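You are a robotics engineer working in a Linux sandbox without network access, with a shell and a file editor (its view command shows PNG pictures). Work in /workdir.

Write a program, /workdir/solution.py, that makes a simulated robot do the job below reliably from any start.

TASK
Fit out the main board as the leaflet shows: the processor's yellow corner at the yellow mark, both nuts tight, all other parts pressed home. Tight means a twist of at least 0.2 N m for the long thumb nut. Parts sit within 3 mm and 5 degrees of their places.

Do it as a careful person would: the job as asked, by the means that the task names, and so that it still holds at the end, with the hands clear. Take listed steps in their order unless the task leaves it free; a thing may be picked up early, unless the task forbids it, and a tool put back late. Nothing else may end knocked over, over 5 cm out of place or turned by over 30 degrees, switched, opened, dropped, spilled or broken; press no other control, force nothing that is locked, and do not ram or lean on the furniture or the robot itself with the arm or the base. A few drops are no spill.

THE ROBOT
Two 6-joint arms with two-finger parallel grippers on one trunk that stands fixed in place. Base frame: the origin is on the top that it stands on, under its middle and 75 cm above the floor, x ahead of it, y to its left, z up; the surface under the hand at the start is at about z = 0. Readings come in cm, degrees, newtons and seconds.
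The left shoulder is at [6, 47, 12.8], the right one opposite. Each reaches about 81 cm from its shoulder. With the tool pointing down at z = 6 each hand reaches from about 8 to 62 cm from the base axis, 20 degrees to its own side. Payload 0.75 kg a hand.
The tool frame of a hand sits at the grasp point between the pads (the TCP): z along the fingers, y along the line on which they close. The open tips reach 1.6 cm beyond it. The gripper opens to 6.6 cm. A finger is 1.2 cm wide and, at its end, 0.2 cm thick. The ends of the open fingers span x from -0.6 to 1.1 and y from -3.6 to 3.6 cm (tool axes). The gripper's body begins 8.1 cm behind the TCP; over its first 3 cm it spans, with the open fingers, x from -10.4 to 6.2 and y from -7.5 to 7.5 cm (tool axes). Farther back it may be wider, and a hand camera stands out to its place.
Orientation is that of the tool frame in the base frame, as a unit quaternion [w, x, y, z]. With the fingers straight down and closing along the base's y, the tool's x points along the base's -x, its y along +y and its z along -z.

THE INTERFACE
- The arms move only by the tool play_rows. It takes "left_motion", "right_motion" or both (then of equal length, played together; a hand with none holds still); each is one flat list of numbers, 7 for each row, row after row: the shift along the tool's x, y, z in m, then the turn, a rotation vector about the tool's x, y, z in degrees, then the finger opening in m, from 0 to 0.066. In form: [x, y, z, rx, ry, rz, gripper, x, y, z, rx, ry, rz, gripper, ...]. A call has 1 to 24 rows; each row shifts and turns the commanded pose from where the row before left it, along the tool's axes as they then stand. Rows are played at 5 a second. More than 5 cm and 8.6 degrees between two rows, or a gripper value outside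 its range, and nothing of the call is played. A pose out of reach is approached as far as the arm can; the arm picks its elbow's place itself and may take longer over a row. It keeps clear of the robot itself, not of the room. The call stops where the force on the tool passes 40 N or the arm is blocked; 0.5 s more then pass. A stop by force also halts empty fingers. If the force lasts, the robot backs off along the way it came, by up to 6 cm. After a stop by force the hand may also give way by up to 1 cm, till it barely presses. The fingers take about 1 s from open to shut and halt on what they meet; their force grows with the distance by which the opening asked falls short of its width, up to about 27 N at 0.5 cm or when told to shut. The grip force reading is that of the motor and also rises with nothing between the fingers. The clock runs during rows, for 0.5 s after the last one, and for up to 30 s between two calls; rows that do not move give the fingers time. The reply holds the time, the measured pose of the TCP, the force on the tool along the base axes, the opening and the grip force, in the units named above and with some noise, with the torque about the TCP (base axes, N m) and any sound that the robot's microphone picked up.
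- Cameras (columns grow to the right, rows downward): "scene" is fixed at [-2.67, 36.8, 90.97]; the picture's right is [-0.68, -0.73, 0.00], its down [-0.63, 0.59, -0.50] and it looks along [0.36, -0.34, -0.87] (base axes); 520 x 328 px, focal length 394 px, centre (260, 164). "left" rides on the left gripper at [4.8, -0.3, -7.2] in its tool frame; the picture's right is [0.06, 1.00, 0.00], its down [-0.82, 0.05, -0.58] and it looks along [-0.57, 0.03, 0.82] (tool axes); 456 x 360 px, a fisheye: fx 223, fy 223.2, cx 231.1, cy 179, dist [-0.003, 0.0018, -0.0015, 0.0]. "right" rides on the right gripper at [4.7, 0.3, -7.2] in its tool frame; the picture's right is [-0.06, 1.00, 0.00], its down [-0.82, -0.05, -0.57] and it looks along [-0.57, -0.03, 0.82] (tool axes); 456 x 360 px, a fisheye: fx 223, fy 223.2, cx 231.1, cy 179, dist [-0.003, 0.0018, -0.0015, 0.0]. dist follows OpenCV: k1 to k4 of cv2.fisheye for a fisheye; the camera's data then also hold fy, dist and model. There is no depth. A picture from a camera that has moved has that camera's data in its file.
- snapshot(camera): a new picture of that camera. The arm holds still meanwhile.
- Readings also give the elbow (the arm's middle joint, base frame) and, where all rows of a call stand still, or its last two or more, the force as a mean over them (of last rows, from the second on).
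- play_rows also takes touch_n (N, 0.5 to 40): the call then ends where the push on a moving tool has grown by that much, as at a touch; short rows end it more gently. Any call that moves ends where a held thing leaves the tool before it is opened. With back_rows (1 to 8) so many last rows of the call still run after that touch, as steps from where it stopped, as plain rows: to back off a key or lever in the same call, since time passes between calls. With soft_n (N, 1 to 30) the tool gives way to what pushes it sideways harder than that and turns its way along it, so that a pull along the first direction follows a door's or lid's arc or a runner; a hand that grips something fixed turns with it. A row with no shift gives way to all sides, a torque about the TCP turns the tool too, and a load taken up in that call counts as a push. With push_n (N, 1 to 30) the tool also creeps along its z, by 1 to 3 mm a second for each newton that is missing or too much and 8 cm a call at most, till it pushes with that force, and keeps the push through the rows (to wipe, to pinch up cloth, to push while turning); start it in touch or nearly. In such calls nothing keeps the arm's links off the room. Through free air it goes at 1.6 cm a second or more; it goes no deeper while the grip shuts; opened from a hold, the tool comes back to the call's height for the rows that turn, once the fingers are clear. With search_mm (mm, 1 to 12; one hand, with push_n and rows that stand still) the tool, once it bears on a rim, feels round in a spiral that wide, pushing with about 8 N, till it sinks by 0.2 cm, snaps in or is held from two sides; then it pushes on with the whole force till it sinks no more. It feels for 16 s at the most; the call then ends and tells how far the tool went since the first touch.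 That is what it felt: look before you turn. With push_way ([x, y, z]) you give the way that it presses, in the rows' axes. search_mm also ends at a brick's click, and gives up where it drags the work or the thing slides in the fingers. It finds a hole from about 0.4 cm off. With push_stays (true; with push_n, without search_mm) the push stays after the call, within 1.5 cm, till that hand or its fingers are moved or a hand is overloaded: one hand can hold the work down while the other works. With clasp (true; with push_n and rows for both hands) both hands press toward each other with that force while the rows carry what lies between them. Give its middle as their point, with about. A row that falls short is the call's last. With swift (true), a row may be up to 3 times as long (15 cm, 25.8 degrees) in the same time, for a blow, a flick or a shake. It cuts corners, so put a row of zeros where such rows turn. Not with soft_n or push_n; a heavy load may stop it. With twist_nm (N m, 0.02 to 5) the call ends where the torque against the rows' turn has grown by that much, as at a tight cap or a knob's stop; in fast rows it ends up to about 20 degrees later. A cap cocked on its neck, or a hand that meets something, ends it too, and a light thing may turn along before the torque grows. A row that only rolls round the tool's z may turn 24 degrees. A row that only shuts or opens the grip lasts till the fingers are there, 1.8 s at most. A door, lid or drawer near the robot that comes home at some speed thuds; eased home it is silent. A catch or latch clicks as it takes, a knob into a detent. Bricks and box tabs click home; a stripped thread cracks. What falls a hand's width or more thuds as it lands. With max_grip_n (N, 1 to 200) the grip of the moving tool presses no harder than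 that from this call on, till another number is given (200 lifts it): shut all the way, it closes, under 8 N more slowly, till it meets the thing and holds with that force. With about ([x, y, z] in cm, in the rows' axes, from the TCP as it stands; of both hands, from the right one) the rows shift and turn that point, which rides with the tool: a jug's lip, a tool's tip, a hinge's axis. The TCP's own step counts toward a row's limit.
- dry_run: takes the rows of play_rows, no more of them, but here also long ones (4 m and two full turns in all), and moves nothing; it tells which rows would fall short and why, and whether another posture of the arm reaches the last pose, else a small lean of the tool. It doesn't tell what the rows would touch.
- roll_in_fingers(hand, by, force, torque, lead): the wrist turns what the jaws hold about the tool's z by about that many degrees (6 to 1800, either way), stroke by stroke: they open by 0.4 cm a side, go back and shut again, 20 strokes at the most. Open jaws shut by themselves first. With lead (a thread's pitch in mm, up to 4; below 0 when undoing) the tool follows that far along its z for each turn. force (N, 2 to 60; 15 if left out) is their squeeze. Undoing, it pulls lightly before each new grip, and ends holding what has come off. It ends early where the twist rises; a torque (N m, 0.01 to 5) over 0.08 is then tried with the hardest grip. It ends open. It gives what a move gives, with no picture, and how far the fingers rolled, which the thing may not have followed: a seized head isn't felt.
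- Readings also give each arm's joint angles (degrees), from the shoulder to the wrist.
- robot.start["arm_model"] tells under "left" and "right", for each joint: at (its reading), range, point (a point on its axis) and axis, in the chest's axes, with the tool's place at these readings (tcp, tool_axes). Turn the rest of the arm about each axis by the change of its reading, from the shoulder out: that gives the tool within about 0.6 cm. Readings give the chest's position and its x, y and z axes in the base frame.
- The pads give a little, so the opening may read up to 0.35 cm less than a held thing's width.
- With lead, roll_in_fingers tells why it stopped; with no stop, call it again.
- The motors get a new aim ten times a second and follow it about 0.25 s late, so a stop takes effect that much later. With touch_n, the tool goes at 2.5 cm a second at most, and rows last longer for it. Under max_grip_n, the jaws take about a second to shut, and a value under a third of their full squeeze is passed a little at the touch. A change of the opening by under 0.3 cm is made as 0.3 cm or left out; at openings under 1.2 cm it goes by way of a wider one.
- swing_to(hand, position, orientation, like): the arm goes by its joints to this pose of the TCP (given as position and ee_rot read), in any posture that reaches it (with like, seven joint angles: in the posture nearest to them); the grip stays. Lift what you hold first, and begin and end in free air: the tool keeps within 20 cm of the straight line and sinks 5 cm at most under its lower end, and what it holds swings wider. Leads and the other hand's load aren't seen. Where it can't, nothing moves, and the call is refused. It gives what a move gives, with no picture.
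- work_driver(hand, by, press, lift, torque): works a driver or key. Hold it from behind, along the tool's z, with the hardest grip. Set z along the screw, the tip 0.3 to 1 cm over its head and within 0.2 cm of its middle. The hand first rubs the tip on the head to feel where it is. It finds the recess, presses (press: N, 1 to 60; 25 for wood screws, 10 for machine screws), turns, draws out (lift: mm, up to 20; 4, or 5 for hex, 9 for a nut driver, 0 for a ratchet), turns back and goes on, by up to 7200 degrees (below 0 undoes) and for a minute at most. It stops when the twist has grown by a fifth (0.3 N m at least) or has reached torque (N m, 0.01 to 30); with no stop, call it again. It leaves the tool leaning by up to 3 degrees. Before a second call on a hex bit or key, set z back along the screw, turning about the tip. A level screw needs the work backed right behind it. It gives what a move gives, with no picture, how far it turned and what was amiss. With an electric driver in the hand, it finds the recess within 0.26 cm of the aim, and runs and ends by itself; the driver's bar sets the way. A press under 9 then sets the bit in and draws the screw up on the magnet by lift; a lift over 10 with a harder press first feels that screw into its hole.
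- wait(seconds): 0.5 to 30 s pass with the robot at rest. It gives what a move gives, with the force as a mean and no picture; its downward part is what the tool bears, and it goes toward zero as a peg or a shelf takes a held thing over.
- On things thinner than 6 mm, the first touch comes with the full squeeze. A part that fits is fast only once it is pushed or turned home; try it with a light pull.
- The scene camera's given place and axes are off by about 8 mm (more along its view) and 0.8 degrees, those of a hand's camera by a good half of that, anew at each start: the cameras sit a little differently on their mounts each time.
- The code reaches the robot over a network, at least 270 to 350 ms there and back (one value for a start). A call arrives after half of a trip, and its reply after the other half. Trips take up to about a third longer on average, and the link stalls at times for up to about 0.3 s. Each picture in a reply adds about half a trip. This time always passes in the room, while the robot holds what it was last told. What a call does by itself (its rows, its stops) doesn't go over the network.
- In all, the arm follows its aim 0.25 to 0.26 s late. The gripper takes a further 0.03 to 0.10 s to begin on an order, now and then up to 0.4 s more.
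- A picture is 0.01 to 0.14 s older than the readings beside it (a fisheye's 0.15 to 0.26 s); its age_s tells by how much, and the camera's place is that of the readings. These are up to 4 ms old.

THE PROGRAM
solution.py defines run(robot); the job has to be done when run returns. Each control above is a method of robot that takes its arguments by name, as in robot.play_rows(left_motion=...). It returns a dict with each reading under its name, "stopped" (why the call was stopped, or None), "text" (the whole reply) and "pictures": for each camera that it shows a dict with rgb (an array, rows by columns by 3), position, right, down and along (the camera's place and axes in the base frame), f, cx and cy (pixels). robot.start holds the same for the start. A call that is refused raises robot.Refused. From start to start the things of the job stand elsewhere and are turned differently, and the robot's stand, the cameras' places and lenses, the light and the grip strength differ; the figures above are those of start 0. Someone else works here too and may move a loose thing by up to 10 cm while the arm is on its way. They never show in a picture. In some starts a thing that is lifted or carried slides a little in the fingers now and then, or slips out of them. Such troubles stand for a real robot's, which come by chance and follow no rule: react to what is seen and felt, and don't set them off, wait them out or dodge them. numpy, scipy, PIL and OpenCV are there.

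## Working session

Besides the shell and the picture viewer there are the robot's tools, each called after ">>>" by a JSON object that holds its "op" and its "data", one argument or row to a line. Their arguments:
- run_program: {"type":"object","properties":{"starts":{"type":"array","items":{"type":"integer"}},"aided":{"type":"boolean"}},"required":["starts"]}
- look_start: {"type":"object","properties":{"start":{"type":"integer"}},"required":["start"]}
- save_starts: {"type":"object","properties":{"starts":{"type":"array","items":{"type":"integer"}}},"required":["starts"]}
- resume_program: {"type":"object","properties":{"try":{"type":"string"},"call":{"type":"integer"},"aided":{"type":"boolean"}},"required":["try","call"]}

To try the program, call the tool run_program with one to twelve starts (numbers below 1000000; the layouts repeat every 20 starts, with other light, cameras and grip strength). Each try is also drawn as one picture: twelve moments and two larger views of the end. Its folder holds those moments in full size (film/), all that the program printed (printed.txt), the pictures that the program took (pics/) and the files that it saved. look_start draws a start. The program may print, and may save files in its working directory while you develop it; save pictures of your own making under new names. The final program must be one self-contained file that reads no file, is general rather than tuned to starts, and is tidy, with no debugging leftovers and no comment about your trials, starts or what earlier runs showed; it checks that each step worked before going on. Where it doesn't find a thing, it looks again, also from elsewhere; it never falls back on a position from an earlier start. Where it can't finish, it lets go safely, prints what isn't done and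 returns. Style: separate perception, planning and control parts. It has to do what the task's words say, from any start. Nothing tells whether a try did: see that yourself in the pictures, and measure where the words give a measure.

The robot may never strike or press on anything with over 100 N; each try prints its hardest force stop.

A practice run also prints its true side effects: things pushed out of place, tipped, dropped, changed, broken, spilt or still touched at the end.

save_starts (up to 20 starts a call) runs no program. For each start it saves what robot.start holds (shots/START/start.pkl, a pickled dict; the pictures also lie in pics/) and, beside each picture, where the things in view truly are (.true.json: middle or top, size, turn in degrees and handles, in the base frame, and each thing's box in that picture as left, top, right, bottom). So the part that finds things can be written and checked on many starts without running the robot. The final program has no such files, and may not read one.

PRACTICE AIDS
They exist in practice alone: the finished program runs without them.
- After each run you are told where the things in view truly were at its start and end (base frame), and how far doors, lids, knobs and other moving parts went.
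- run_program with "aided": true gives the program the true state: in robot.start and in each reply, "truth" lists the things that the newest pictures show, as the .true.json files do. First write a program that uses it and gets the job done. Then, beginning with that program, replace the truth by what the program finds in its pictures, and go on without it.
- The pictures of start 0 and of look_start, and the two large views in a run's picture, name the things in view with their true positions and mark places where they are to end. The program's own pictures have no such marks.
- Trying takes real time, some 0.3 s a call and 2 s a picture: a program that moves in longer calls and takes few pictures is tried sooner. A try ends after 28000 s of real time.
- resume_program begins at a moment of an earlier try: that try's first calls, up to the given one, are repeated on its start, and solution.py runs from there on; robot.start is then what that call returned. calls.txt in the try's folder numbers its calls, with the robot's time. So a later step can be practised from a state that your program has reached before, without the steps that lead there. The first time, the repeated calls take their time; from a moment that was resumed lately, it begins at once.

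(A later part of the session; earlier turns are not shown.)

>>> {"op": "run_program", "data": {
  "starts": [1,2,3,7,10,12],
  "aided": true
}}

```text
start 1: the program ran to its end; ended at 522 s after 209 calls; force stops 0; side effects: mb loop2 is still touched; picture: runs/024_start1/film.png
truly, at the start (base frame, cm): processor middle [33.6, -16.5, 1.9], turned -90.0 degrees; heat sink middle [49.2, -29.5, 2.3], turned 105.0 degrees; processor fan middle [37.5, -28.5, 1.6], turned -90.0 degrees; long thumb nut middle [41.1, -12.3, 1.8], turned 82.0 degrees; blue memory module middle [28.0, -22.0, 2.6], turned -90.0 degrees; long thumb nut middle [38.0, -17.3, 1.8], turned -148.0 degrees; blue memory module middle [23.4, -22.0, 2.6], turned -90.0 degrees; green network card middle [37.5, 34.5, 1.6], turned -168.0 degrees; red sound card middle [37.7, 24.8, 2.0], turned 88.0 degrees; chipset cooler middle [49.9, 25.9, 1.9], turned -124.0 degrees; black beeper middle [41.3, 18.5, 1.5], turned -23.0 degrees; orange firmware module middle [31.0, 30.4, 1.5], turned 153.0 degrees; purple security module middle [50.8, 31.8, 1.5], turned -177.0 degrees; teal flash module middle [55.0, 22.2, 0.7], turned 94.0 degrees; yellow loopback plug middle [21.2, 32.0, 1.4], turned 0.0 degrees; yellow loopback plug middle [21.5, 24.8, 1.4], turned -117.0 degrees
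truly, at the end (base frame, cm): processor middle [39.7, -1.5, 3.7], turned -90.0 degrees; heat sink middle [49.2, -29.5, 2.3], turned 105.0 degrees; processor fan middle [37.5, -28.5, 1.6], turned -90.0 degrees; blue memory module middle [28.0, -22.0, 2.6], turned -90.0 degrees; blue memory module middle [23.4, -22.0, 2.6], turned -90.0 degrees; green network card middle [37.5, 34.5, 1.6], turned -168.0 degrees; red sound card middle [37.7, 24.8, 2.0], turned 88.0 degrees; chipset cooler middle [37.9, 7.0, 4.2], turned -1.0 degrees; orange firmware module middle [44.1, 13.4, 4.3], turned 90.0 degrees; purple security module middle [44.1, 10.2, 4.3], turned 90.0 degrees; teal flash module middle [44.1, 7.0, 4.3], turned 90.0 degrees; yellow loopback plug middle [21.2, 32.0, 1.4], turned 0.0 degrees; yellow loopback plug middle [21.5, 24.8, 1.4], turned -117.0 degrees; white loopback plug middle [45.6, -5.3, 5.2], turned 90.0 degrees; bare main board middle [37.5, 3.0, 3.2], turned -90.0 degrees; main board kitting board middle [36.0, 3.0, 1.5], turned -90.0 degrees

start 2: the program ran to its end; ended at 1251 s after 544 calls; force stops 0; side effects: none; picture: runs/024_start2/film.png
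truly, at the start (base frame, cm): processor middle [33.6, -16.5, 1.9], turned -90.0 degrees; heat sink middle [52.9, -22.2, 2.1], turned -95.0 degrees; processor fan middle [33.8, -26.3, 1.6], turned 56.0 degrees; long thumb nut middle [43.3, -13.4, 1.8], turned -148.0 degrees; blue memory module middle [28.0, -22.0, 2.6], turned -90.0 degrees; long thumb nut middle [40.0, -19.7, 2.7], turned -90.0 degrees; blue memory module middle [23.4, -22.0, 2.6], turned -90.0 degrees; green network card middle [52.5, 30.1, 1.4], turned 0.0 degrees; red sound card middle [38.2, 26.8, 1.5], turned -38.0 degrees; chipset cooler middle [44.4, 24.0, 1.9], turned -105.0 degrees; black beeper middle [55.9, 22.1, 0.7], turned -145.0 degrees; orange firmware module middle [36.6, 34.2, 1.5], turned 134.0 degrees; purple security module middle [30.9, 31.2, 1.5], turned -78.0 degrees; teal flash module middle [54.2, 4.2, 0.7], turned -15.0 degrees; yellow loopback plug middle [16.5, 14.4, 0.6], turned -166.0 degrees; yellow loopback plug middle [16.9, 20.6, 0.6], turned 3.0 degrees
truly, at the end (base frame, cm): processor middle [39.7, -1.4, 3.7], turned -89.0 degrees; heat sink middle [53.0, -22.2, 2.1], turned -96.0 degrees; processor fan middle [40.3, -30.9, 3.5], turned 83.0 degrees; long thumb nut middle [43.3, -13.4, 1.8], turned -148.0 degrees; blue memory module middle [28.0, -22.0, 2.6], turned -90.0 degrees; long thumb nut middle [40.0, -19.7, 2.7], turned -90.0 degrees; blue memory module middle [23.4, -22.0, 2.6], turned -90.0 degrees; green network card middle [52.7, 30.1, 1.4], turned 0.0 degrees; red sound card middle [38.3, 26.8, 1.5], turned -39.0 degrees; chipset cooler middle [37.7, 7.1, 4.2], turned 0.0 degrees; black beeper middle [31.3, 7.7, 4.2], turned 86.0 degrees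; teal flash module middle [43.9, 7.2, 4.3], turned 91.0 degrees; yellow loopback plug middle [16.5, 14.4, 0.6], turned -166.0 degrees; yellow loopback plug middle [16.9, 20.6, 0.6], turned 3.0 degrees; white loopback plug middle [44.2, -4.9, 4.0], turned 88.0 degrees; white antistatic t-shirt middle [34.8, -47.1, 4.3], its own corners (two of the hem, then the upper outer ends) [[22.3, -47.7, 0.9], [36.8, -45.4, 0.2], [25.1, -57.6, 0.3], [26.6, -40.8, 0.1]], the middle of its top edge [47.5, -49.9, 1.3], 13% lying open

start 3: the program ran to its end; ended at 2058 s after 781 calls; force stops 0; side effects: none; picture: runs/024_start3/film.png
truly, at the start (base frame, cm): processor middle [33.6, -16.5, 1.9], turned -90.0 degrees; heat sink middle [53.7, -27.0, 2.1], turned 129.0 degrees; processor fan middle [39.0, -32.8, 1.6], turned -95.0 degrees; long thumb nut middle [44.7, -13.5, 1.8], turned -91.0 degrees; blue memory module middle [28.0, -22.0, 2.6], turned -90.0 degrees; long thumb nut middle [43.8, -18.3, 1.8], turned 98.0 degrees; blue memory module middle [23.4, -22.0, 2.6], turned -90.0 degrees; green network card middle [44.5, 36.0, 3.7], turned -90.0 degrees; red sound card middle [53.7, 33.8, 1.2], turned 0.0 degrees; chipset cooler middle [55.1, 18.6, 1.2], turned -173.0 degrees; black beeper middle [50.5, 1.0, 1.5], turned -80.0 degrees; orange firmware module middle [47.4, 26.5, 1.5], turned -164.0 degrees; purple security module middle [36.8, 30.8, 1.5], turned -166.0 degrees; teal flash module middle [54.3, 1.7, 0.7], turned -57.0 degrees; yellow loopback plug middle [20.7, 30.9, 1.4], turned 29.0 degrees; yellow loopback plug middle [21.9, 1.2, 1.4], turned 48.0 degrees
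truly, at the end (base frame, cm): heat sink middle [39.6, -1.5, 5.4], turned -90.0 degrees; processor fan middle [39.6, -1.5, 7.3], turned -180.0 degrees; long thumb nut middle [39.7, 3.5, 6.3], turned 124.0 degrees; blue memory module middle [32.8, -1.5, 4.8], turned -90.0 degrees; long thumb nut middle [39.7, -6.5, 6.3], turned -104.0 degrees; blue memory module middle [30.0, -1.5, 4.8], turned -90.0 degrees; green network card middle [34.0, 13.0, 6.0], turned -90.0 degrees; red sound card middle [34.0, 9.9, 5.9], turned -90.0 degrees; chipset cooler middle [37.9, 7.0, 4.2], turned 179.0 degrees; black beeper middle [31.5, 7.7, 4.2], turned -92.0 degrees; orange firmware module middle [44.1, 13.4, 4.3], turned 90.0 degrees; purple security module middle [44.1, 10.2, 4.3], turned 90.0 degrees; teal flash module middle [44.1, 7.0, 4.3], turned 90.0 degrees; yellow loopback plug middle [45.6, -1.5, 4.7], turned 90.0 degrees; yellow loopback plug middle [45.6, 2.2, 4.7], turned 90.0 degrees; white loopback plug middle [45.6, -5.2, 4.7], turned 90.0 degrees

start 7: the program ran to its end; ended at 1910 s after 796 calls; force stops 0; side effects: none; picture: runs/024_start7/film.png
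truly, at the start (base frame, cm): processor middle [33.6, -16.5, 1.9], turned -90.0 degrees; heat sink middle [47.9, -30.2, 2.3], turned 177.0 degrees; processor fan middle [37.5, -28.5, 1.6], turned -90.0 degrees; long thumb nut middle [40.0, -14.5, 2.7], turned -90.0 degrees; blue memory module middle [28.0, -22.0, 2.6], turned -90.0 degrees; long thumb nut middle [40.7, -18.3, 1.8], turned -60.0 degrees; blue memory module middle [23.4, -22.0, 2.6], turned -90.0 degrees; green network card middle [53.1, 28.7, 1.3], turned 2.0 degrees; red sound card middle [37.4, 31.1, 1.5], turned 26.0 degrees; chipset cooler middle [53.6, 2.3, 1.2], turned 61.0 degrees; black beeper middle [49.3, 21.8, 1.5], turned -11.0 degrees; orange firmware module middle [47.4, 28.6, 1.5], turned 95.0 degrees; purple security module middle [32.4, 31.4, 1.5], turned -173.0 degrees; teal flash module middle [53.4, 15.2, 1.1], turned 11.0 degrees; yellow loopback plug middle [12.6, 20.4, 0.6], turned 169.0 degrees; yellow loopback plug middle [20.5, 25.1, 1.4], turned 34.0 degrees
truly, at the end (base frame, cm): heat sink middle [39.8, -1.5, 5.4], turned -90.0 degrees; processor fan middle [37.5, -28.5, 1.6], turned -90.0 degrees; long thumb nut middle [40.0, -14.5, 2.7], turned -90.0 degrees; blue memory module middle [28.0, -22.0, 2.6], turned -90.0 degrees; long thumb nut middle [40.7, -18.3, 1.8], turned -60.0 degrees; blue memory module middle [23.4, -22.0, 2.6], turned -90.0 degrees; green network card middle [53.2, 28.7, 1.2], turned 0.0 degrees; red sound card middle [37.5, 31.1, 1.5], turned 25.0 degrees; black beeper middle [31.5, 7.7, 4.2], turned -94.0 degrees; orange firmware module middle [44.1, 13.4, 4.3], turned 90.0 degrees; purple security module middle [44.1, 10.2, 4.3],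 turned 90.0 degrees; white loopback plug middle [45.6, -5.2, 4.7], turned 90.0 degrees; white antistatic t-shirt middle [34.8, -47.1, 4.3], its own corners (two of the hem, then the upper outer ends) [[22.3, -47.7, 0.9], [36.8, -45.4, 0.2], [25.1, -57.6, 0.3], [26.6, -40.8, 0.1]], the middle of its top edge [47.5, -49.9, 1.3], 13% lying open; folded white t-shirt middle [37.7, 58.4, 2.9], turned -89.0 degrees; folded white t-shirt middle [39.5, 57.7, 0.9], turned -91.0 degrees; bare main board middle [37.5, 3.0, 3.2], turned -90.0 degrees

start 10: the program ran to its end; ended at 1350 s after 606 calls; force stops 0; side effects: none; picture: runs/024_start10/film.png
truly, at the start (base frame, cm): processor middle [33.6, -16.5, 1.9], turned -90.0 degrees; heat sink middle [47.8, -22.0, 2.3], turned -90.0 degrees; processor fan middle [33.9, -27.2, 1.6], turned -123.0 degrees; long thumb nut middle [40.0, -14.5, 2.7], turned -90.0 degrees; blue memory module middle [28.0, -22.0, 2.6], turned -90.0 degrees; long thumb nut middle [38.8, -19.8, 1.8], turned 71.0 degrees; blue memory module middle [23.4, -22.0, 2.6], turned -90.0 degrees; green network card middle [53.0, 35.0, 1.3], turned 25.0 degrees; red sound card middle [34.4, 27.5, 1.6], turned 124.0 degrees; chipset cooler middle [54.3, 15.2, 1.2], turned 83.0 degrees; black beeper middle [44.4, 24.4, 1.5], turned -29.0 degrees; orange firmware module middle [43.9, 32.2, 1.7], turned 90.0 degrees; purple security module middle [53.4, 27.6, 0.8], turned 11.0 degrees; teal flash module middle [29.8, 19.4, 1.5], turned -132.0 degrees; yellow loopback plug middle [19.2, 13.3, 1.1], turned -40.0 degrees; yellow loopback plug middle [21.9, 16.8, 1.4], turned -136.0 degrees
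truly, at the end (base frame, cm): heat sink middle [39.6, -1.6, 5.4], turned -90.0 degrees; processor fan middle [33.9, -27.2, 1.6], turned -123.0 degrees; long thumb nut middle [40.0, -14.5, 2.7], turned -90.0 degrees; blue memory module middle [28.0, -22.0, 2.6], turned -90.0 degrees; long thumb nut middle [38.8, -19.8, 1.8], turned 71.0 degrees; blue memory module middle [23.4, -22.0, 2.6], turned -90.0 degrees; green network card middle [53.1, 35.0, 1.3], turned 25.0 degrees; red sound card middle [34.4, 27.5, 1.6], turned 124.0 degrees; chipset cooler middle [37.9, 7.0, 4.2], turned 0.0 degrees; black beeper middle [31.5, 7.7, 4.2], turned 92.0 degrees; orange firmware module middle [44.1, 13.4, 4.3], turned 90.0 degrees; purple security module middle [44.1, 10.2, 4.3], turned 90.0 degrees; teal flash module middle [44.1, 7.0, 4.3], turned 90.0 degrees; yellow loopback plug middle [45.6, 2.2, 4.6], turned 90.0 degrees; yellow loopback plug middle [45.6, -1.5, 4.7], turned 90.0 degrees; white loopback plug middle [45.6, -5.2, 4.7], turned 90.0 degrees

start 12: the program ran to its end; ended at 365 s after 129 calls; force stops 0; side effects: none; picture: runs/024_start12/film.png
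truly, at the start (base frame, cm): processor middle [33.6, -26.5, 1.9], turned -90.0 degrees; heat sink middle [51.4, -37.9, 2.3], turned -125.0 degrees; processor fan middle [38.8, -40.6, 1.6], turned 5.0 degrees; long thumb nut middle [42.0, -24.9, 1.8], turned -93.0 degrees; blue memory module middle [28.0, -32.0, 2.6], turned -90.0 degrees; long thumb nut middle [40.0, -29.7, 2.7], turned -90.0 degrees; blue memory module middle [23.4, -32.0, 2.6], turned -90.0 degrees; green network card middle [39.3, 30.2, 0.8], turned -151.0 degrees; red sound card middle [50.7, 18.6, 1.5], turned -49.0 degrees; chipset cooler middle [53.3, 11.4, 1.1], turned -50.0 degrees; black beeper middle [34.4, 10.4, 1.5], turned -65.0 degrees; orange firmware module middle [39.6, 23.1, 1.5], turned -160.0 degrees; purple security module middle [51.9, 25.1, 1.5], turned 16.0 degrees; teal flash module middle [39.9, 9.0, 1.5], turned -103.0 degrees; yellow loopback plug middle [12.9, 27.0, 0.6], turned -35.0 degrees; yellow loopback plug middle [18.0, 19.8, 0.6], turned -24.0 degrees
truly, at the end (base frame, cm): processor middle [39.7, -11.5, 3.7], turned -90.0 degrees; heat sink middle [51.4, -37.9, 2.3], turned -125.0 degrees; processor fan middle [38.8, -40.6, 1.6], turned 5.0 degrees; long thumb nut middle [42.0, -24.9, 1.8], turned -93.0 degrees; blue memory module middle [28.0, -32.0, 2.6], turned -90.0 degrees; long thumb nut middle [40.0, -29.7, 2.7], turned -90.0 degrees; blue memory module middle [23.4, -32.0, 2.6], turned -90.0 degrees; green network card middle [39.3, 30.2, 0.7], turned -179.0 degrees; red sound card middle [50.7, 18.6, 1.5], turned -49.0 degrees; chipset cooler middle [53.3, 11.4, 1.1], turned -50.0 degrees; black beeper middle [31.5, -2.3, 4.2], turned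 0.0 degrees; orange firmware module middle [39.6, 23.1, 1.5], turned -160.0 degrees; purple security module middle [51.9, 25.1, 1.5], turned 16.0 degrees; teal flash module middle [39.9, 8.9, 1.5], turned -102.0 degrees; yellow loopback plug middle [12.9, 27.0, 0.6], turned -35.0 degrees; yellow loopback plug middle [18.0, 19.8, 0.6], turned -24.0 degrees
```

```bash
cd /workdir; ls src dev; wc -l src/*; for s in 1 2 3 7 10 12; do echo "== $s"; grep -h "^!!\|FAILED\|Error\|Traceback" runs/024_start$s/log.txt | head -40; tail -5 runs/024_start$s/printed.txt; done
```

```text
dev:
__pycache__
ba.py
base.py
boardP.pkl
boardfit.py
cal.py
ed.py
eng.py
exp1.py
fing.py
fix.py
fix2.py
fix3.py
found.pkl
found1.pkl
fr.py
fr2.py
full.py
h.py
kfit.py
kfit2.py
lg.sh
mk.py
other.pkl
p1.py
p2.py
p3.py
p4.py
partobs.pkl
parts.py
pick_shots.py
px.pkl
redo.py
ref.pkl
self.pkl
sheet.py
show.py
st.py
survey5.py
sv0.pkl
sv1.pkl
sv12.pkl
sv14.pkl
sv18.pkl
sv3.pkl
sv4.pkl
sv7.pkl
sv9.pkl
t1.py
t10.py
t11.py
t12.py
t2.py
t20.py
t21.py
t22.py
t23.py
t24.py
t25.py
t26.py
t3.py
t4.py
t5.py
t6.py
t7.py
t8.py
t9.py
tc.py
tf.py
tp.py
tpl.py

src:
a_geometry.py
b_models.py
c_kinematics.py
d_camera.py
e_calibration.py
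f_scene.py
g_finding.py
h_tracking.py
j_room.py
k_grasps.py
l_plan.py
p_arm.py
q_worker.py
r_skills.py
s_fitting.py
t_job.py
   185 src/a_geometry.py
   204 src/b_models.py
    90 src/c_kinematics.py
   167 src/d_camera.py
   251 src/e_calibration.py
   114 src/f_scene.py
   284 src/g_finding.py
   118 src/h_tracking.py
   110 src/j_room.py
    84 src/k_grasps.py
   186 src/l_plan.py
   113 src/p_arm.py
   163 src/q_worker.py
   122 src/r_skills.py
   169 src/s_fitting.py
    73 src/t_job.py
  2433 total
== 1
!! 89 chipset cooler: the part is not where it should be
Traceback (most recent call last):
== 2
!! 225 orange module: the part did not go into its socket
!! 273 white plug: the part did not go into its socket
!! 329 white plug: the part is not where it should be
!! 382 white plug: the part is not where it should be
!! 430 white plug: the part is not where it should be
!! 466 white plug: the part did not go into its socket
!! 493 white plug: the part is not where it should be
!! 543 white plug: the part is not to be found
FAILED white plug
== 3
!! 125 chipset cooler: the part is not where it should be
!! 345 heat sink: the part is not where it should be
!! 486 second nut: the part is not where it should be
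!! 610 second nut: the hand was held up
!! 698 second memory module: the part did not go into its socket
== 7
!! 121 beeper: the part did not go into its socket
!! 171 beeper: the part did not go into its socket
!! 182 beeper: the part is not where it should be
!! 449 first yellow plug: the part did not go into its socket
!! 459 first yellow plug: the part is not where it should be
!! 518 heat sink: the hand was stopped
!! 543 heat sink: the part is not where it should be
!! 593 heat sink: the part is not to be found
!! 644 heat sink: the part is not to be found
!! 695 heat sink: the part is not to be found
!! 745 heat sink: the part is not to be found
!! 795 heat sink: the part is not to be found
FAILED heat sink
== 10
!! 351 heat sink: the part is not to be found
!! 401 heat sink: the part is not to be found
!! 451 heat sink: the part is not to be found
!! 502 heat sink: the part is not to be found
!! 506 heat sink: there is no way to its seat
!! 553 heat sink: the part is not to be found
!! 605 heat sink: the part is not to be found
FAILED heat sink
== 12
!! 72 beeper: the fingers did not meet the part as they should
!! 123 chipset cooler: the part is not where it should be
!! 128 chipset cooler: there is no way to its seat
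!! 128 chipset cooler: there is no way to its seat
!! 128 chipset cooler: there is no way to its seat
!! 128 chipset cooler: there is no way to its seat
!! 128 chipset cooler: there is no way to its seat
!! 128 chipset cooler: there is no way to its seat
FAILED chipset cooler
```

```bash
cd /workdir/src; cat a_geometry.py b_models.py
```

```text
import functools
import itertools
import re
from dataclasses import dataclass, field

import cv2
import numpy as np
from scipy.spatial import ConvexHull
from scipy.spatial.transform import Rotation

# ======================================================================================
# Geometry. Lengths are in cm; a pose is a 4 x 4 matrix.
# ======================================================================================

X, Y, Z = np.eye(3)


def unit(v):
    v = np.asarray(v, float)
    return v / (np.linalg.norm(v, axis=-1, keepdims=True) + 1e-12)


def rot(v):
    """Rotation matrix of a rotation vector in radians."""
    return cv2.Rodrigues(np.asarray(v, float))[0]


def turn(axis, degrees):
    return rot(unit(axis) * np.radians(degrees))


def rotvec(R):
    return Rotation.from_matrix(R[:3, :3]).as_rotvec()


def angle(R):
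    """Angle of a rotation in degrees."""
    return np.degrees(np.arccos(np.clip((np.trace(R[:3, :3]) - 1) / 2, -1, 1)))


def between(a, b):
    """Smallest rotation that turns direction a into direction b."""
    axis = np.cross(unit(a), unit(b))
    return rot(unit(axis) * np.arctan2(np.linalg.norm(axis), unit(a) @ unit(b)))


def pose(R=np.eye(3), p=(0, 0, 0)):
    M = np.eye(4)
    M[:3, :3], M[:3, 3] = R, p
    return M


def shift(p):
    return pose(p=p)


def inv(M):
    return pose(M[:3, :3].T, -M[:3, :3].T @ M[:3, 3])


def apply(M, points):
    return np.asarray(points) @ M[:3, :3].T + M[:3, 3]


def nudge(M, d):
    """Pose M shifted by d[:3] and turned about its own origin by d[3:], in world axes."""
    return pose(rot(d[3:]) @ M[:3, :3], M[:3, 3] + d[:3])


def difference(A, B):
    """The nudge that takes B to A."""
    return np.r_[A[:3, 3] - B[:3, 3], rotvec(A[:3, :3] @ B[:3, :3].T)]


def blend(A, B, s):
    return nudge(A, s * difference(B, A))


class Piece:
    """A convex body between two rings of corners."""

    def __init__(self, low, high, colour):
        low, high = np.asarray(low, float), np.asarray(high, float)
        n = len(low)
        nxt = np.roll(np.arange(n), -1)
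        self.colour = np.array(colour, float)
        self.corners = np.vstack([low, high])
        self.centre = self.corners.mean(0)
        self.radius = np.linalg.norm(self.corners - self.centre, axis=1).max()
        sides = np.cross(high[nxt] - low, high - low[nxt])
        caps = [np.cross(r - r[0], r[nxt] - r[0]).sum(0) for r in (low, high)]
        normals = unit(np.vstack([sides, caps]))
        on = np.vstack([(low + high + low[nxt] + high[nxt]) / 4, low.mean(0), high.mean(0)])
        self.normals = normals * np.sign(((on - self.centre) * normals).sum(1))[:, None]
        self.offsets = (on * self.normals).sum(1)
        self.round = n > 8
        self.edges = [edge for i in range(n) for edge in (
            (i, nxt[i], i, n, False), (n + i, n + nxt[i], i, n + 1, False), (i, n + i, i, (i - 1) % n, self.round))]


def prism(outline, z0, z1, colour):
    outline = np.asarray(outline, float)
    return Piece(np.c_[outline, np.full(len(outline), z0)], np.c_[outline, np.full(len(outline), z1)], colour)


def box(x, y, length, width, z0, z1, colour):
    corners = np.array([[-1, -1], [1, -1], [1, 1], [-1, 1]]) * [length / 2, width / 2] + [x, y]
    return prism(corners, z0, z1, colour)


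def disc(x, y, diameter, z0, z1, colour, sides=16):
    a = (np.arange(sides) + 0.5) * 2 * np.pi / sides
    return prism(np.c_[np.cos(a), np.sin(a)] * diameter / 2 * (1 + 3.3 / sides ** 2) + [x, y], z0, z1, colour)


def frame(x, y, length, width, wall, z0, z1, colour):
    """Four walls round a pocket; length and width are the outer ones."""
    return [box(x + s * (length - wall) / 2, y, wall, width, z0, z1, colour) for s in (-1, 1)] + \
           [box(x, y + s * (width - wall) / 2, length, wall, z0, z1, colour) for s in (-1, 1)]


class Solid:
    """A union of convex pieces, with points spread along its edges."""

    def __init__(self, pieces, spacing=0.15):
        self.pieces = pieces
        self.corners = np.vstack([p.corners for p in pieces])
        self.low, self.high = self.corners.min(0), self.corners.max(0)
        self.centres = np.array([p.centre for p in pieces])
        self.radii = np.array([p.radius for p in pieces])
        self.radius = np.linalg.norm(self.corners, axis=1).max()
        rows, first = [], 0
        for piece in pieces:
            for i, j, a, b, smooth in piece.edges:
                count = max(1, round(np.linalg.norm(piece.corners[i] - piece.corners[j]) / spacing))
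                rows += [(first + i, first + j, (k + 0.5) / count, smooth, *piece.normals[a], *piece.normals[b])
                         for k in range(count)]
            first += len(piece.corners)
        rows = np.array(rows)
        self.ends, self.share, self.smooth = rows[:, :2].astype(int), rows[:, 2:3], rows[:, 3] > 0
        self.flanks = rows[:, 4:].reshape(-1, 2, 3)
        start, end = self.corners[self.ends[:, 0]], self.corners[self.ends[:, 1]]
        self.points, self.tangents = start + self.share * (end - start), unit(end - start)

    def clearance(self, points, reach=3.0):
        """Roughly how far each point (own axes) is from the solid, up to reach; below 0 inside."""
        gap = np.full(len(points), reach)
        low, high = points.min(0) - reach, points.max(0) + reach
        for piece in self.pieces:
            if (piece.corners.max(0) > low).all() and (piece.corners.min(0) < high).all():
                gap = np.minimum(gap, (points @ piece.normals.T - piece.offsets).max(1))
        return gap


@dataclass
class Hits:
    """What rays meet first: distance, index of the body, its colour, the face's normal and a number for the face."""
    depth: np.ndarray
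    body: np.ndarray
    colour: np.ndarray
    normal: np.ndarray
    face: np.ndarray


def cast(bodies, origin, rays):
    """Casts unit rays from one origin at (solid, pose) pairs."""
    n = len(rays)
    hits = Hits(np.full(n, 1e3), np.full(n, -1), np.full((n, 3), 255.0), np.zeros((n, 3)), np.full(n, -1))
    for index, (solid, M) in enumerate(bodies):
        o, v = apply(inv(M), origin), rays @ M[:3, :3]
        towards = solid.centres - o
        cone = np.sqrt(np.maximum((towards ** 2).sum(1) - solid.radii ** 2, 0))
        near = towards @ v.T >= np.where(cone > 0, cone, -1e3)[:, None]
        for k in np.flatnonzero(near.any(1)):
            piece, chosen = solid.pieces[k], np.flatnonzero(near[k])
            slope = piece.normals @ v[chosen].T
            t = (piece.offsets - piece.normals @ o)[:, None] / np.where(np.abs(slope) < 1e-9, 1e-9, slope)
            entry = np.where(slope <= -1e-9, t, -1e3)
            enter = entry.max(0)
            ok = (enter > 0) & (enter < np.where(slope > -1e-9, t, 1e3).min(0)) & (enter < hits.depth[chosen])
            side, chosen = entry[:, ok].argmax(0), chosen[ok]
            hits.depth[chosen], hits.body[chosen], hits.colour[chosen] = enter[ok], index, piece.colour
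            hits.normal[chosen] = piece.normals[side] @ M[:3, :3].T
            hits.face[chosen] = (index * 256 + k) * 32 + side
    return hits
# ======================================================================================
# Models. The world frame is the kit's: its origin lies on the table under the middle of
# the board, x runs toward the leaflet, y toward the card slots, z up.
# ======================================================================================

MAT_TOP, BOARD_TOP = 0.8, 3.0

TABLE, MAT, LAMINATE = (122, 160, 195), (200, 194, 175), (68, 84, 98)
SLATE, STEEL, IVORY, GOLD = (140, 154, 167), (205, 209, 211), (222, 220, 210), (205, 172, 80)
GREY, BLACK, WHITE, SILVER = (105, 110, 114), (66, 68, 69), (240, 240, 238), (180, 185, 187)
YELLOW, BRASS, BRONZE, BORE, ORANGE = (248, 215, 72), (205, 168, 75), (185, 148, 66), (110, 85, 35), (245, 145, 65)
RED, GREEN, TEAL, BLUE, PURPLE = (208, 80, 75), (75, 158, 95), (64, 183, 179), (92, 136, 215), (150, 103, 205)


def board_pieces():
    z = BOARD_TOP
    pieces = [box(0, 0, 19.0, 24.4, z - 0.16, z, LAMINATE), box(0, 0, 20.4, 25.8, MAT_TOP, 2.0, (160, 163, 160))]
    for y in (10.48, 7.27, 4.06):
        pieces += frame(6.65, y, 2.2, 1.2, 0.25, z, z + 0.76, SLATE)
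    for y in (-0.77, -4.48, -8.19):
        pieces += frame(8.14, y, 1.03, 1.8, 0.25, z, z + 0.76, STEEL)
    pieces += frame(0.44, 4.04, 2.0, 2.0, 0.24, z, z + 0.76, SLATE) + frame(-5.98, 4.74, 1.4, 1.4, 0.24, z, z + 0.76, SLATE)
    for y in (10.47, 7.46):
        pieces += frame(-3.48, y, 5.7, 0.82, 0.3, z, z + 0.7, IVORY)
    for x in (-4.68, -7.48):
        pieces += frame(x, -4.49, 0.8, 13.6, 0.26, z, z + 0.7, SLATE)
    pieces += [box(2.25, -4.49, 4.82, 4.82, z, z + 0.38, (75, 75, 78)), box(2.25, -4.49, 3.22, 3.22, z, z + 0.39, GOLD)]
    for a, b in itertools.product((-1, 1), repeat=2):
        pieces += [box(2.25 + 2.24 * a, -4.49 + 1.8 * b, 0.36, 1.23, z + 0.38, z + 0.68, STEEL),
                   box(2.25 + 1.8 * a, -4.49 + 2.24 * b, 1.23, 0.36, z + 0.38, z + 0.68, STEEL)]
    for y in (0.51, -9.49):
        pieces += [disc(2.25, y, 1.2, z, z + 0.9, (190, 192, 196)), disc(2.25, y, 0.57, z, z + 2.4, (200, 200, 205))]
    pieces += [box(2.44, 9.26, 1.16, 3.26, z, z + 0.01, WHITE),
               prism([(-0.98, -1.06), (-0.98, -2.43), (0.39, -1.06)], z, z + 0.01, YELLOW)]
    for y in -1.2 - 1.1 * np.arange(7):
        pieces += [disc(-2.36, y, 0.66, z, z + 0.76, (50, 55, 70), 10), disc(-2.36, y, 0.66, z + 0.76, z + 0.78, (200, 205, 230), 10)]
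    return pieces


def mat_pieces():
    z = MAT_TOP
    pieces = [box(-1.5, 0, 32, 74, 0, z, MAT), box(-15.95, 0, 1.85, 15, z, z + 0.01, (228, 218, 107))]
    holders = [(-11, y, 1.55, 2.3) for y in (20, 26, 32)] + [(-4, y, 2.7, 1.7) for y in (20, 26, 32)]
    for x, y, length, width in holders + [(3.5, 20, 1.9, 1.9), (9.5, 20, 2.5, 2.5)]:
        pieces += frame(x, y, length, width, 0.49, z, z + 0.86, GREY)
    for y in (28, 33.5):
        pieces += frame(7, y, 7.5, 1.3, 0.51, z, z + 0.7, GREY)
        pieces += [box(7 + 3.4 * a, y + 0.3 * b, 0.78, 0.38, z, z + 2.05, GREY) for a in (-1, 1) for b in (-1, 1)]
    for x in (-9.5, -14.1):
        pieces += frame(x, -25, 1.2, 13.9, 0.45, z, z + 0.7, BLACK)
        pieces += [box(x + 0.58 * a, -25 + 6.13 * b, 0.4, 0.8, z, z + 2.17, BLACK) for a in (-1, 1) for b in (-1, 1)]
    pieces += [box(-3.9, -19.5, 2.4, 2.4, z, z + 0.8, GREY)]
    return pieces + [disc(2.5, y, 0.5, z, z + 1.15, GREY) for y in (-17.5, -22.7)]


KIT = Solid(board_pieces() + mat_pieces(), 0.3)
STANDS = Solid([disc(3, 0, 15, 0, 8, BLACK), disc(3, 0, 7, 0, 60, BLACK)] + [disc(6, y, 20, 0, 16, BLACK) for y in (-47, 47)], 100)
GROUND = [(Solid([box(0, 0, 200, 300, -1, 0, TABLE)], 1000), np.eye(4))]

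# The hand, in the tool's frame. A finger's sections are z, then x from and to, then y from and to, counted from the opening.
TIP = np.array([0.35, 0, 1.58])
CAMERA_PLACE = np.array([4.8, 0, -7.2])
WIDEST = 6.6
FINGER = np.array([(1.58, -0.16, 0.86, 0.02, 0.2), (-3.0, -1.9, 1.72, 0.39, 2.07), (-4.2, -2.5, 2.6, 0.48, 2.5),
                   (-5.4, -2.9, 2.8, 0.56, 2.7), (-7.7, -2.3, 2.2, 0.6, 2.7)])
HAND_BODY = [box(0, 0, 5.2, 14.8, -10.0, -7.7, BLACK), box(-0.9, -0.2, 5.4, 4.4, -13.5, -10.0, BLACK),
             disc(0, 0, 7.6, -22.0, -13.5, BLACK, 8),
             Piece(*[[(5.7, y, -7.4), (6.5, y, -8.8), (5.2, y, -9.7), (4.3, y, -8.3)] for y in (-1.0, 1.0)], BLACK),
             Piece(*[[(-10.6, y, -9.6), (-11.8, y, -12.0), (-7.6, y, -14.0), (-3.6, y, -13.6), (-3.6, y, -11.6)]
                     for y in (-2.3, 2.3)], BLACK)]


def finger_pieces(opening, sections=FINGER):
    rings = [[[(x, s * (opening / 2 + y), z) for x, y in ((x0, y0), (x1, y0), (x1, y1), (x0, y1))]
              for z, x0, x1, y0, y1 in sections] for s in (-1, 1)]
    return [Piece(a, b, (45, 45, 47)) for finger in rings for a, b in zip(finger, finger[1:])]


@dataclass(eq=False)
class Kind:
    """A kind of part. Its origin is the middle of its underside, and seated its axes are the kit's.

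    grips: where fingers can pinch it, as middle, closing axis and width. turns: how many ways round it fits.
    entry: how far above its seat it first meets its socket. tell: the colour that gives it away.
    forces: the pushes to try till it snaps home. packed: the places in the kit that are made for it."""
    solid: Solid
    tell: tuple
    grips: list
    turns: int
    entry: float
    forces: tuple = (11, 17, 23)
    packed: list = field(default_factory=list)

    def symmetries(self):
        return np.array([pose(turn(Z, 360 * k / self.turns)) for k in range(self.turns)])

    def middle(self):
        return (self.solid.low + self.solid.high) / 2

    def snaps(self):
        return len(self.forces) > 1

    def rolls(self):
        return self.solid.pieces[0].round

    def rests(self):
        """The poses in which it stands firmly on level ground at z = 0, with its middle over the origin."""
        rests = []
        for *down, offset in ConvexHull(self.solid.corners).equations:
            R = between(down, -Z) if down[2] < 0.999 else turn(X, 180)
            if all(M[2, :3] @ S[:3, :3] @ R[2] < 0.995 for M in rests for S in self.symmetries()) and self.firmness(R) > 0.11:
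                rests.append(pose(R, [*(-R @ self.middle())[:2], -offset]))
        return rests

    def firmness(self, R):
        """The slope at which it tips over when it stands turned by R."""
        volumes = [ConvexHull(piece.corners).volume for piece in self.solid.pieces]
        corners = (self.solid.corners - np.average(self.solid.centres, 0, volumes)) @ R.T
        base = cv2.convexHull(corners[corners[:, 2] < corners[:, 2].min() + 0.02, :2].astype(np.float32))
        return cv2.pointPolygonTest(base, (0, 0), True) / -corners[:, 2].min()


def module(colour):
    pieces = [box(0, 0, 2.18, 1.32, 0.7, 2.3, colour), box(0, 0, 1.6, 0.58, 0, 0.7, BLACK)]
    return Kind(Solid(pieces), colour, [((0, 0, 1.55), X, 2.18), ((0, 0, 1.55), Y, 1.32), ((0, 0, 1.15), Z, 2.3)], 2, 0.7)


def plug(colour):
    pieces = [box(0, 0, 1.13, 1.7, 0.68, 3.05, colour), box(0, 0, 0.46, 1.22, 0, 0.68, SILVER)]
    return Kind(Solid(pieces), colour, [((0, 0, 2.0), X, 1.13), ((0, 0, 2.0), Y, 1.7), ((0, 0, 1.52), Z, 3.05)], 2, 0.7)


def card(colour):
    pieces = [box(0, 0, 7.6, 0.15, 0.59, 4.6, colour), box(0, 0, 7.6, 0.78, 4.6, 5.4, colour), box(0, 0, 5.0, 0.15, 0, 0.59, GOLD),
              box(2.9, -0.66, 1.8, 1.18, 2.65, 4.37, SILVER), box(-1.2, -0.12, 1.6, 0.1, 1.77, 3.37, BLACK),
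              box(-0.94, 0.12, 1.0, 0.1, 1.7, 2.7, BLACK)]
    grips = [((x, 0, 4.9), Y, 0.78) for x in (-2.8, -1.4, 0, 2.8)] + [((x, 0, 2.7), Z, 5.4) for x in (-1.8, 0, 1.8)]
    grips += [((x, 0, 3.0), Z, 4.81) for x in (-3.25, 3.25)] + [((2.9, -0.65, 3.5), X, 1.8)]
    return Kind(Solid(pieces, 0.2), colour, grips, 1, 0.6, (12, 18, 24), [(7, y, 1.0) for y in (28, 33.5)])


def processor():
    corner = prism([(-1.56, 1.56), (-1.56, 0.21), (-0.21, 1.56)], 0.17, 0.51, YELLOW)
    pieces = [box(0, 0, 3.8, 3.8, 0, 0.17, GREEN), box(0, 0, 3.14, 3.14, 0.17, 0.5, SILVER), corner]
    return Kind(Solid(pieces), GREEN, [((0, 0, 0.1), axis, 3.8) for axis in (X, Y)], 1, 0.3, (), [(-3.9, -19.5, 1.6)])


def beeper():
    pieces = [disc(0, 0, 1.38, 0.68, 2.08, BLACK, 24), box(0, 0, 0.8, 0.8, 0, 0.68, BLACK), disc(0, 0, 0.24, 2.0, 2.085, SLATE, 10)]
    return Kind(Solid(pieces, 0.1), BLACK, [((0, 0, 1.45), turn(Z, a) @ X, 1.38) for a in range(0, 90, 15)], 4, 0.7)


def cooler():
    pieces = [box(0, 0, 2.4, 2.4, 0.7, 1.0, BRONZE), box(0, 0, 1.4, 1.4, 0, 0.7, BLACK), box(0, 0, 2.3, 2.3, 1.0, 2.02, BORE)]
    pieces += [box(x, y, 0.26, 0.26, 1.0, 2.08, BRONZE) for x, y in itertools.product(np.linspace(-1.07, 1.07, 6), repeat=2)]
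    return Kind(Solid(pieces), BRONZE, [((0, 0, 1.4), X, 2.4), ((0, 0, 1.04), Z, 2.08)], 4, 0.7)


def heat_sink():
    pieces = frame(0, 0, 6.03, 6.03, 0.28, 2.65, 2.97, STEEL) + [box(0, 0, 5.9, 5.7, 0.4, 2.65, GREY), box(0, 0, 1.8, 12, 0, 0.4, STEEL)]
    pieces += [box(0, 0, 6.03, 6.03, 0, 0.4, STEEL)] + [box(0, y, 6.03, 0.16, 0.4, 2.65, STEEL) for y in (-2.935, 2.935)]
    pieces += [disc(0, y, 0.7, 0, 0.41, GREY, 10) for y in (-5, 5)]
    return Kind(Solid(pieces, 0.25), SILVER, [((0, 0, 1.8), axis, 6.03) for axis in (X, Y)], 2, 1.5, (5,))


def nut():
    pieces = [disc(0, 0, 2.4, 2.6, 3.7, BRASS, 24), disc(0, 0, 1.37, 0, 2.6, BRASS, 24), disc(0, 0, 0.6, -0.001, 3.701, (60, 45, 20), 10)]
    return Kind(Solid(pieces), BRASS, [((0, 0, 3.15), X, 2.4), ((0, 0, 1.5), X, 1.37)], 24, 1.0, (), [(2.5, y, 0.8) for y in (-17.5, -22.7)])


def fan():
    pieces = [box(0, 0, 5.4, 5.4, 0, 1.48, BLACK), disc(0, 0, 1.6, 0.1, 1.49, WHITE)]
    return Kind(Solid(pieces, 0.2), BLACK, [((0, 0, 0.85), X, 5.4)], 4, 0.4)


def memory():
    pieces = [box(0, 0, 0.72, 13.25, 0.65, 3.3, BLUE), box(0, 0, 0.15, 13.0, 0, 0.65, GOLD), box(0, -4.21, 0.74, 3.04, 1.8, 3.31, WHITE)]
    grips = [((0, y, 2.5), X, 0.72) for y in (-3, 0, 3)] + [((0, y, 1.65), Z, 3.3) for y in (-3, 0, 3)]
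    return Kind(Solid(pieces, 0.3), BLUE, grips, 1, 0.65, (14, 21, 28), [(x, -25, 1.0) for x in (-9.5, -14.1)])


PROCESSOR, BEEPER, SINK, NUT, MEMORY, YELLOW_PLUG = processor(), beeper(), heat_sink(), nut(), memory(), plug(YELLOW)

# The leaflet's steps in their order: name, kind and seat.
STEPS = [
    ("processor", PROCESSOR, (2.25, -4.49, 3.39)),
    ("beeper", BEEPER, (-5.98, 4.74, 3.06)),
    ("chipset cooler", cooler(), (0.44, 4.04, 3.06)),
    ("teal module", module(TEAL), (6.65, 4.06, 3.06)),
    ("purple module", module(PURPLE), (6.65, 7.27, 3.06)),
    ("orange module", module(ORANGE), (6.65, 10.48, 3.06)),
    ("white plug", plug(WHITE), (8.14, -8.19, 3.06)),
    ("first yellow plug", YELLOW_PLUG, (8.14, -4.48, 3.06)),
    ("second yellow plug", YELLOW_PLUG, (8.14, -0.77, 3.06)),
    ("heat sink", SINK, (2.25, -4.49, 3.9)),
    ("first nut", NUT, (2.25, 0.51, 4.4)),
    ("second nut", NUT, (2.25, -9.49, 4.4)),
    ("fan", fan(), (2.25, -4.49, 6.5)),
    ("first memory module", MEMORY, (-4.68, -4.49, 3.06)),
    ("second memory module", MEMORY, (-7.48, -4.49, 3.06)),
    ("red card", card(RED), (-3.48, 7.46, 3.15)),
    ("green card", card(GREEN), (-3.48, 10.47, 3.15)),
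]
```

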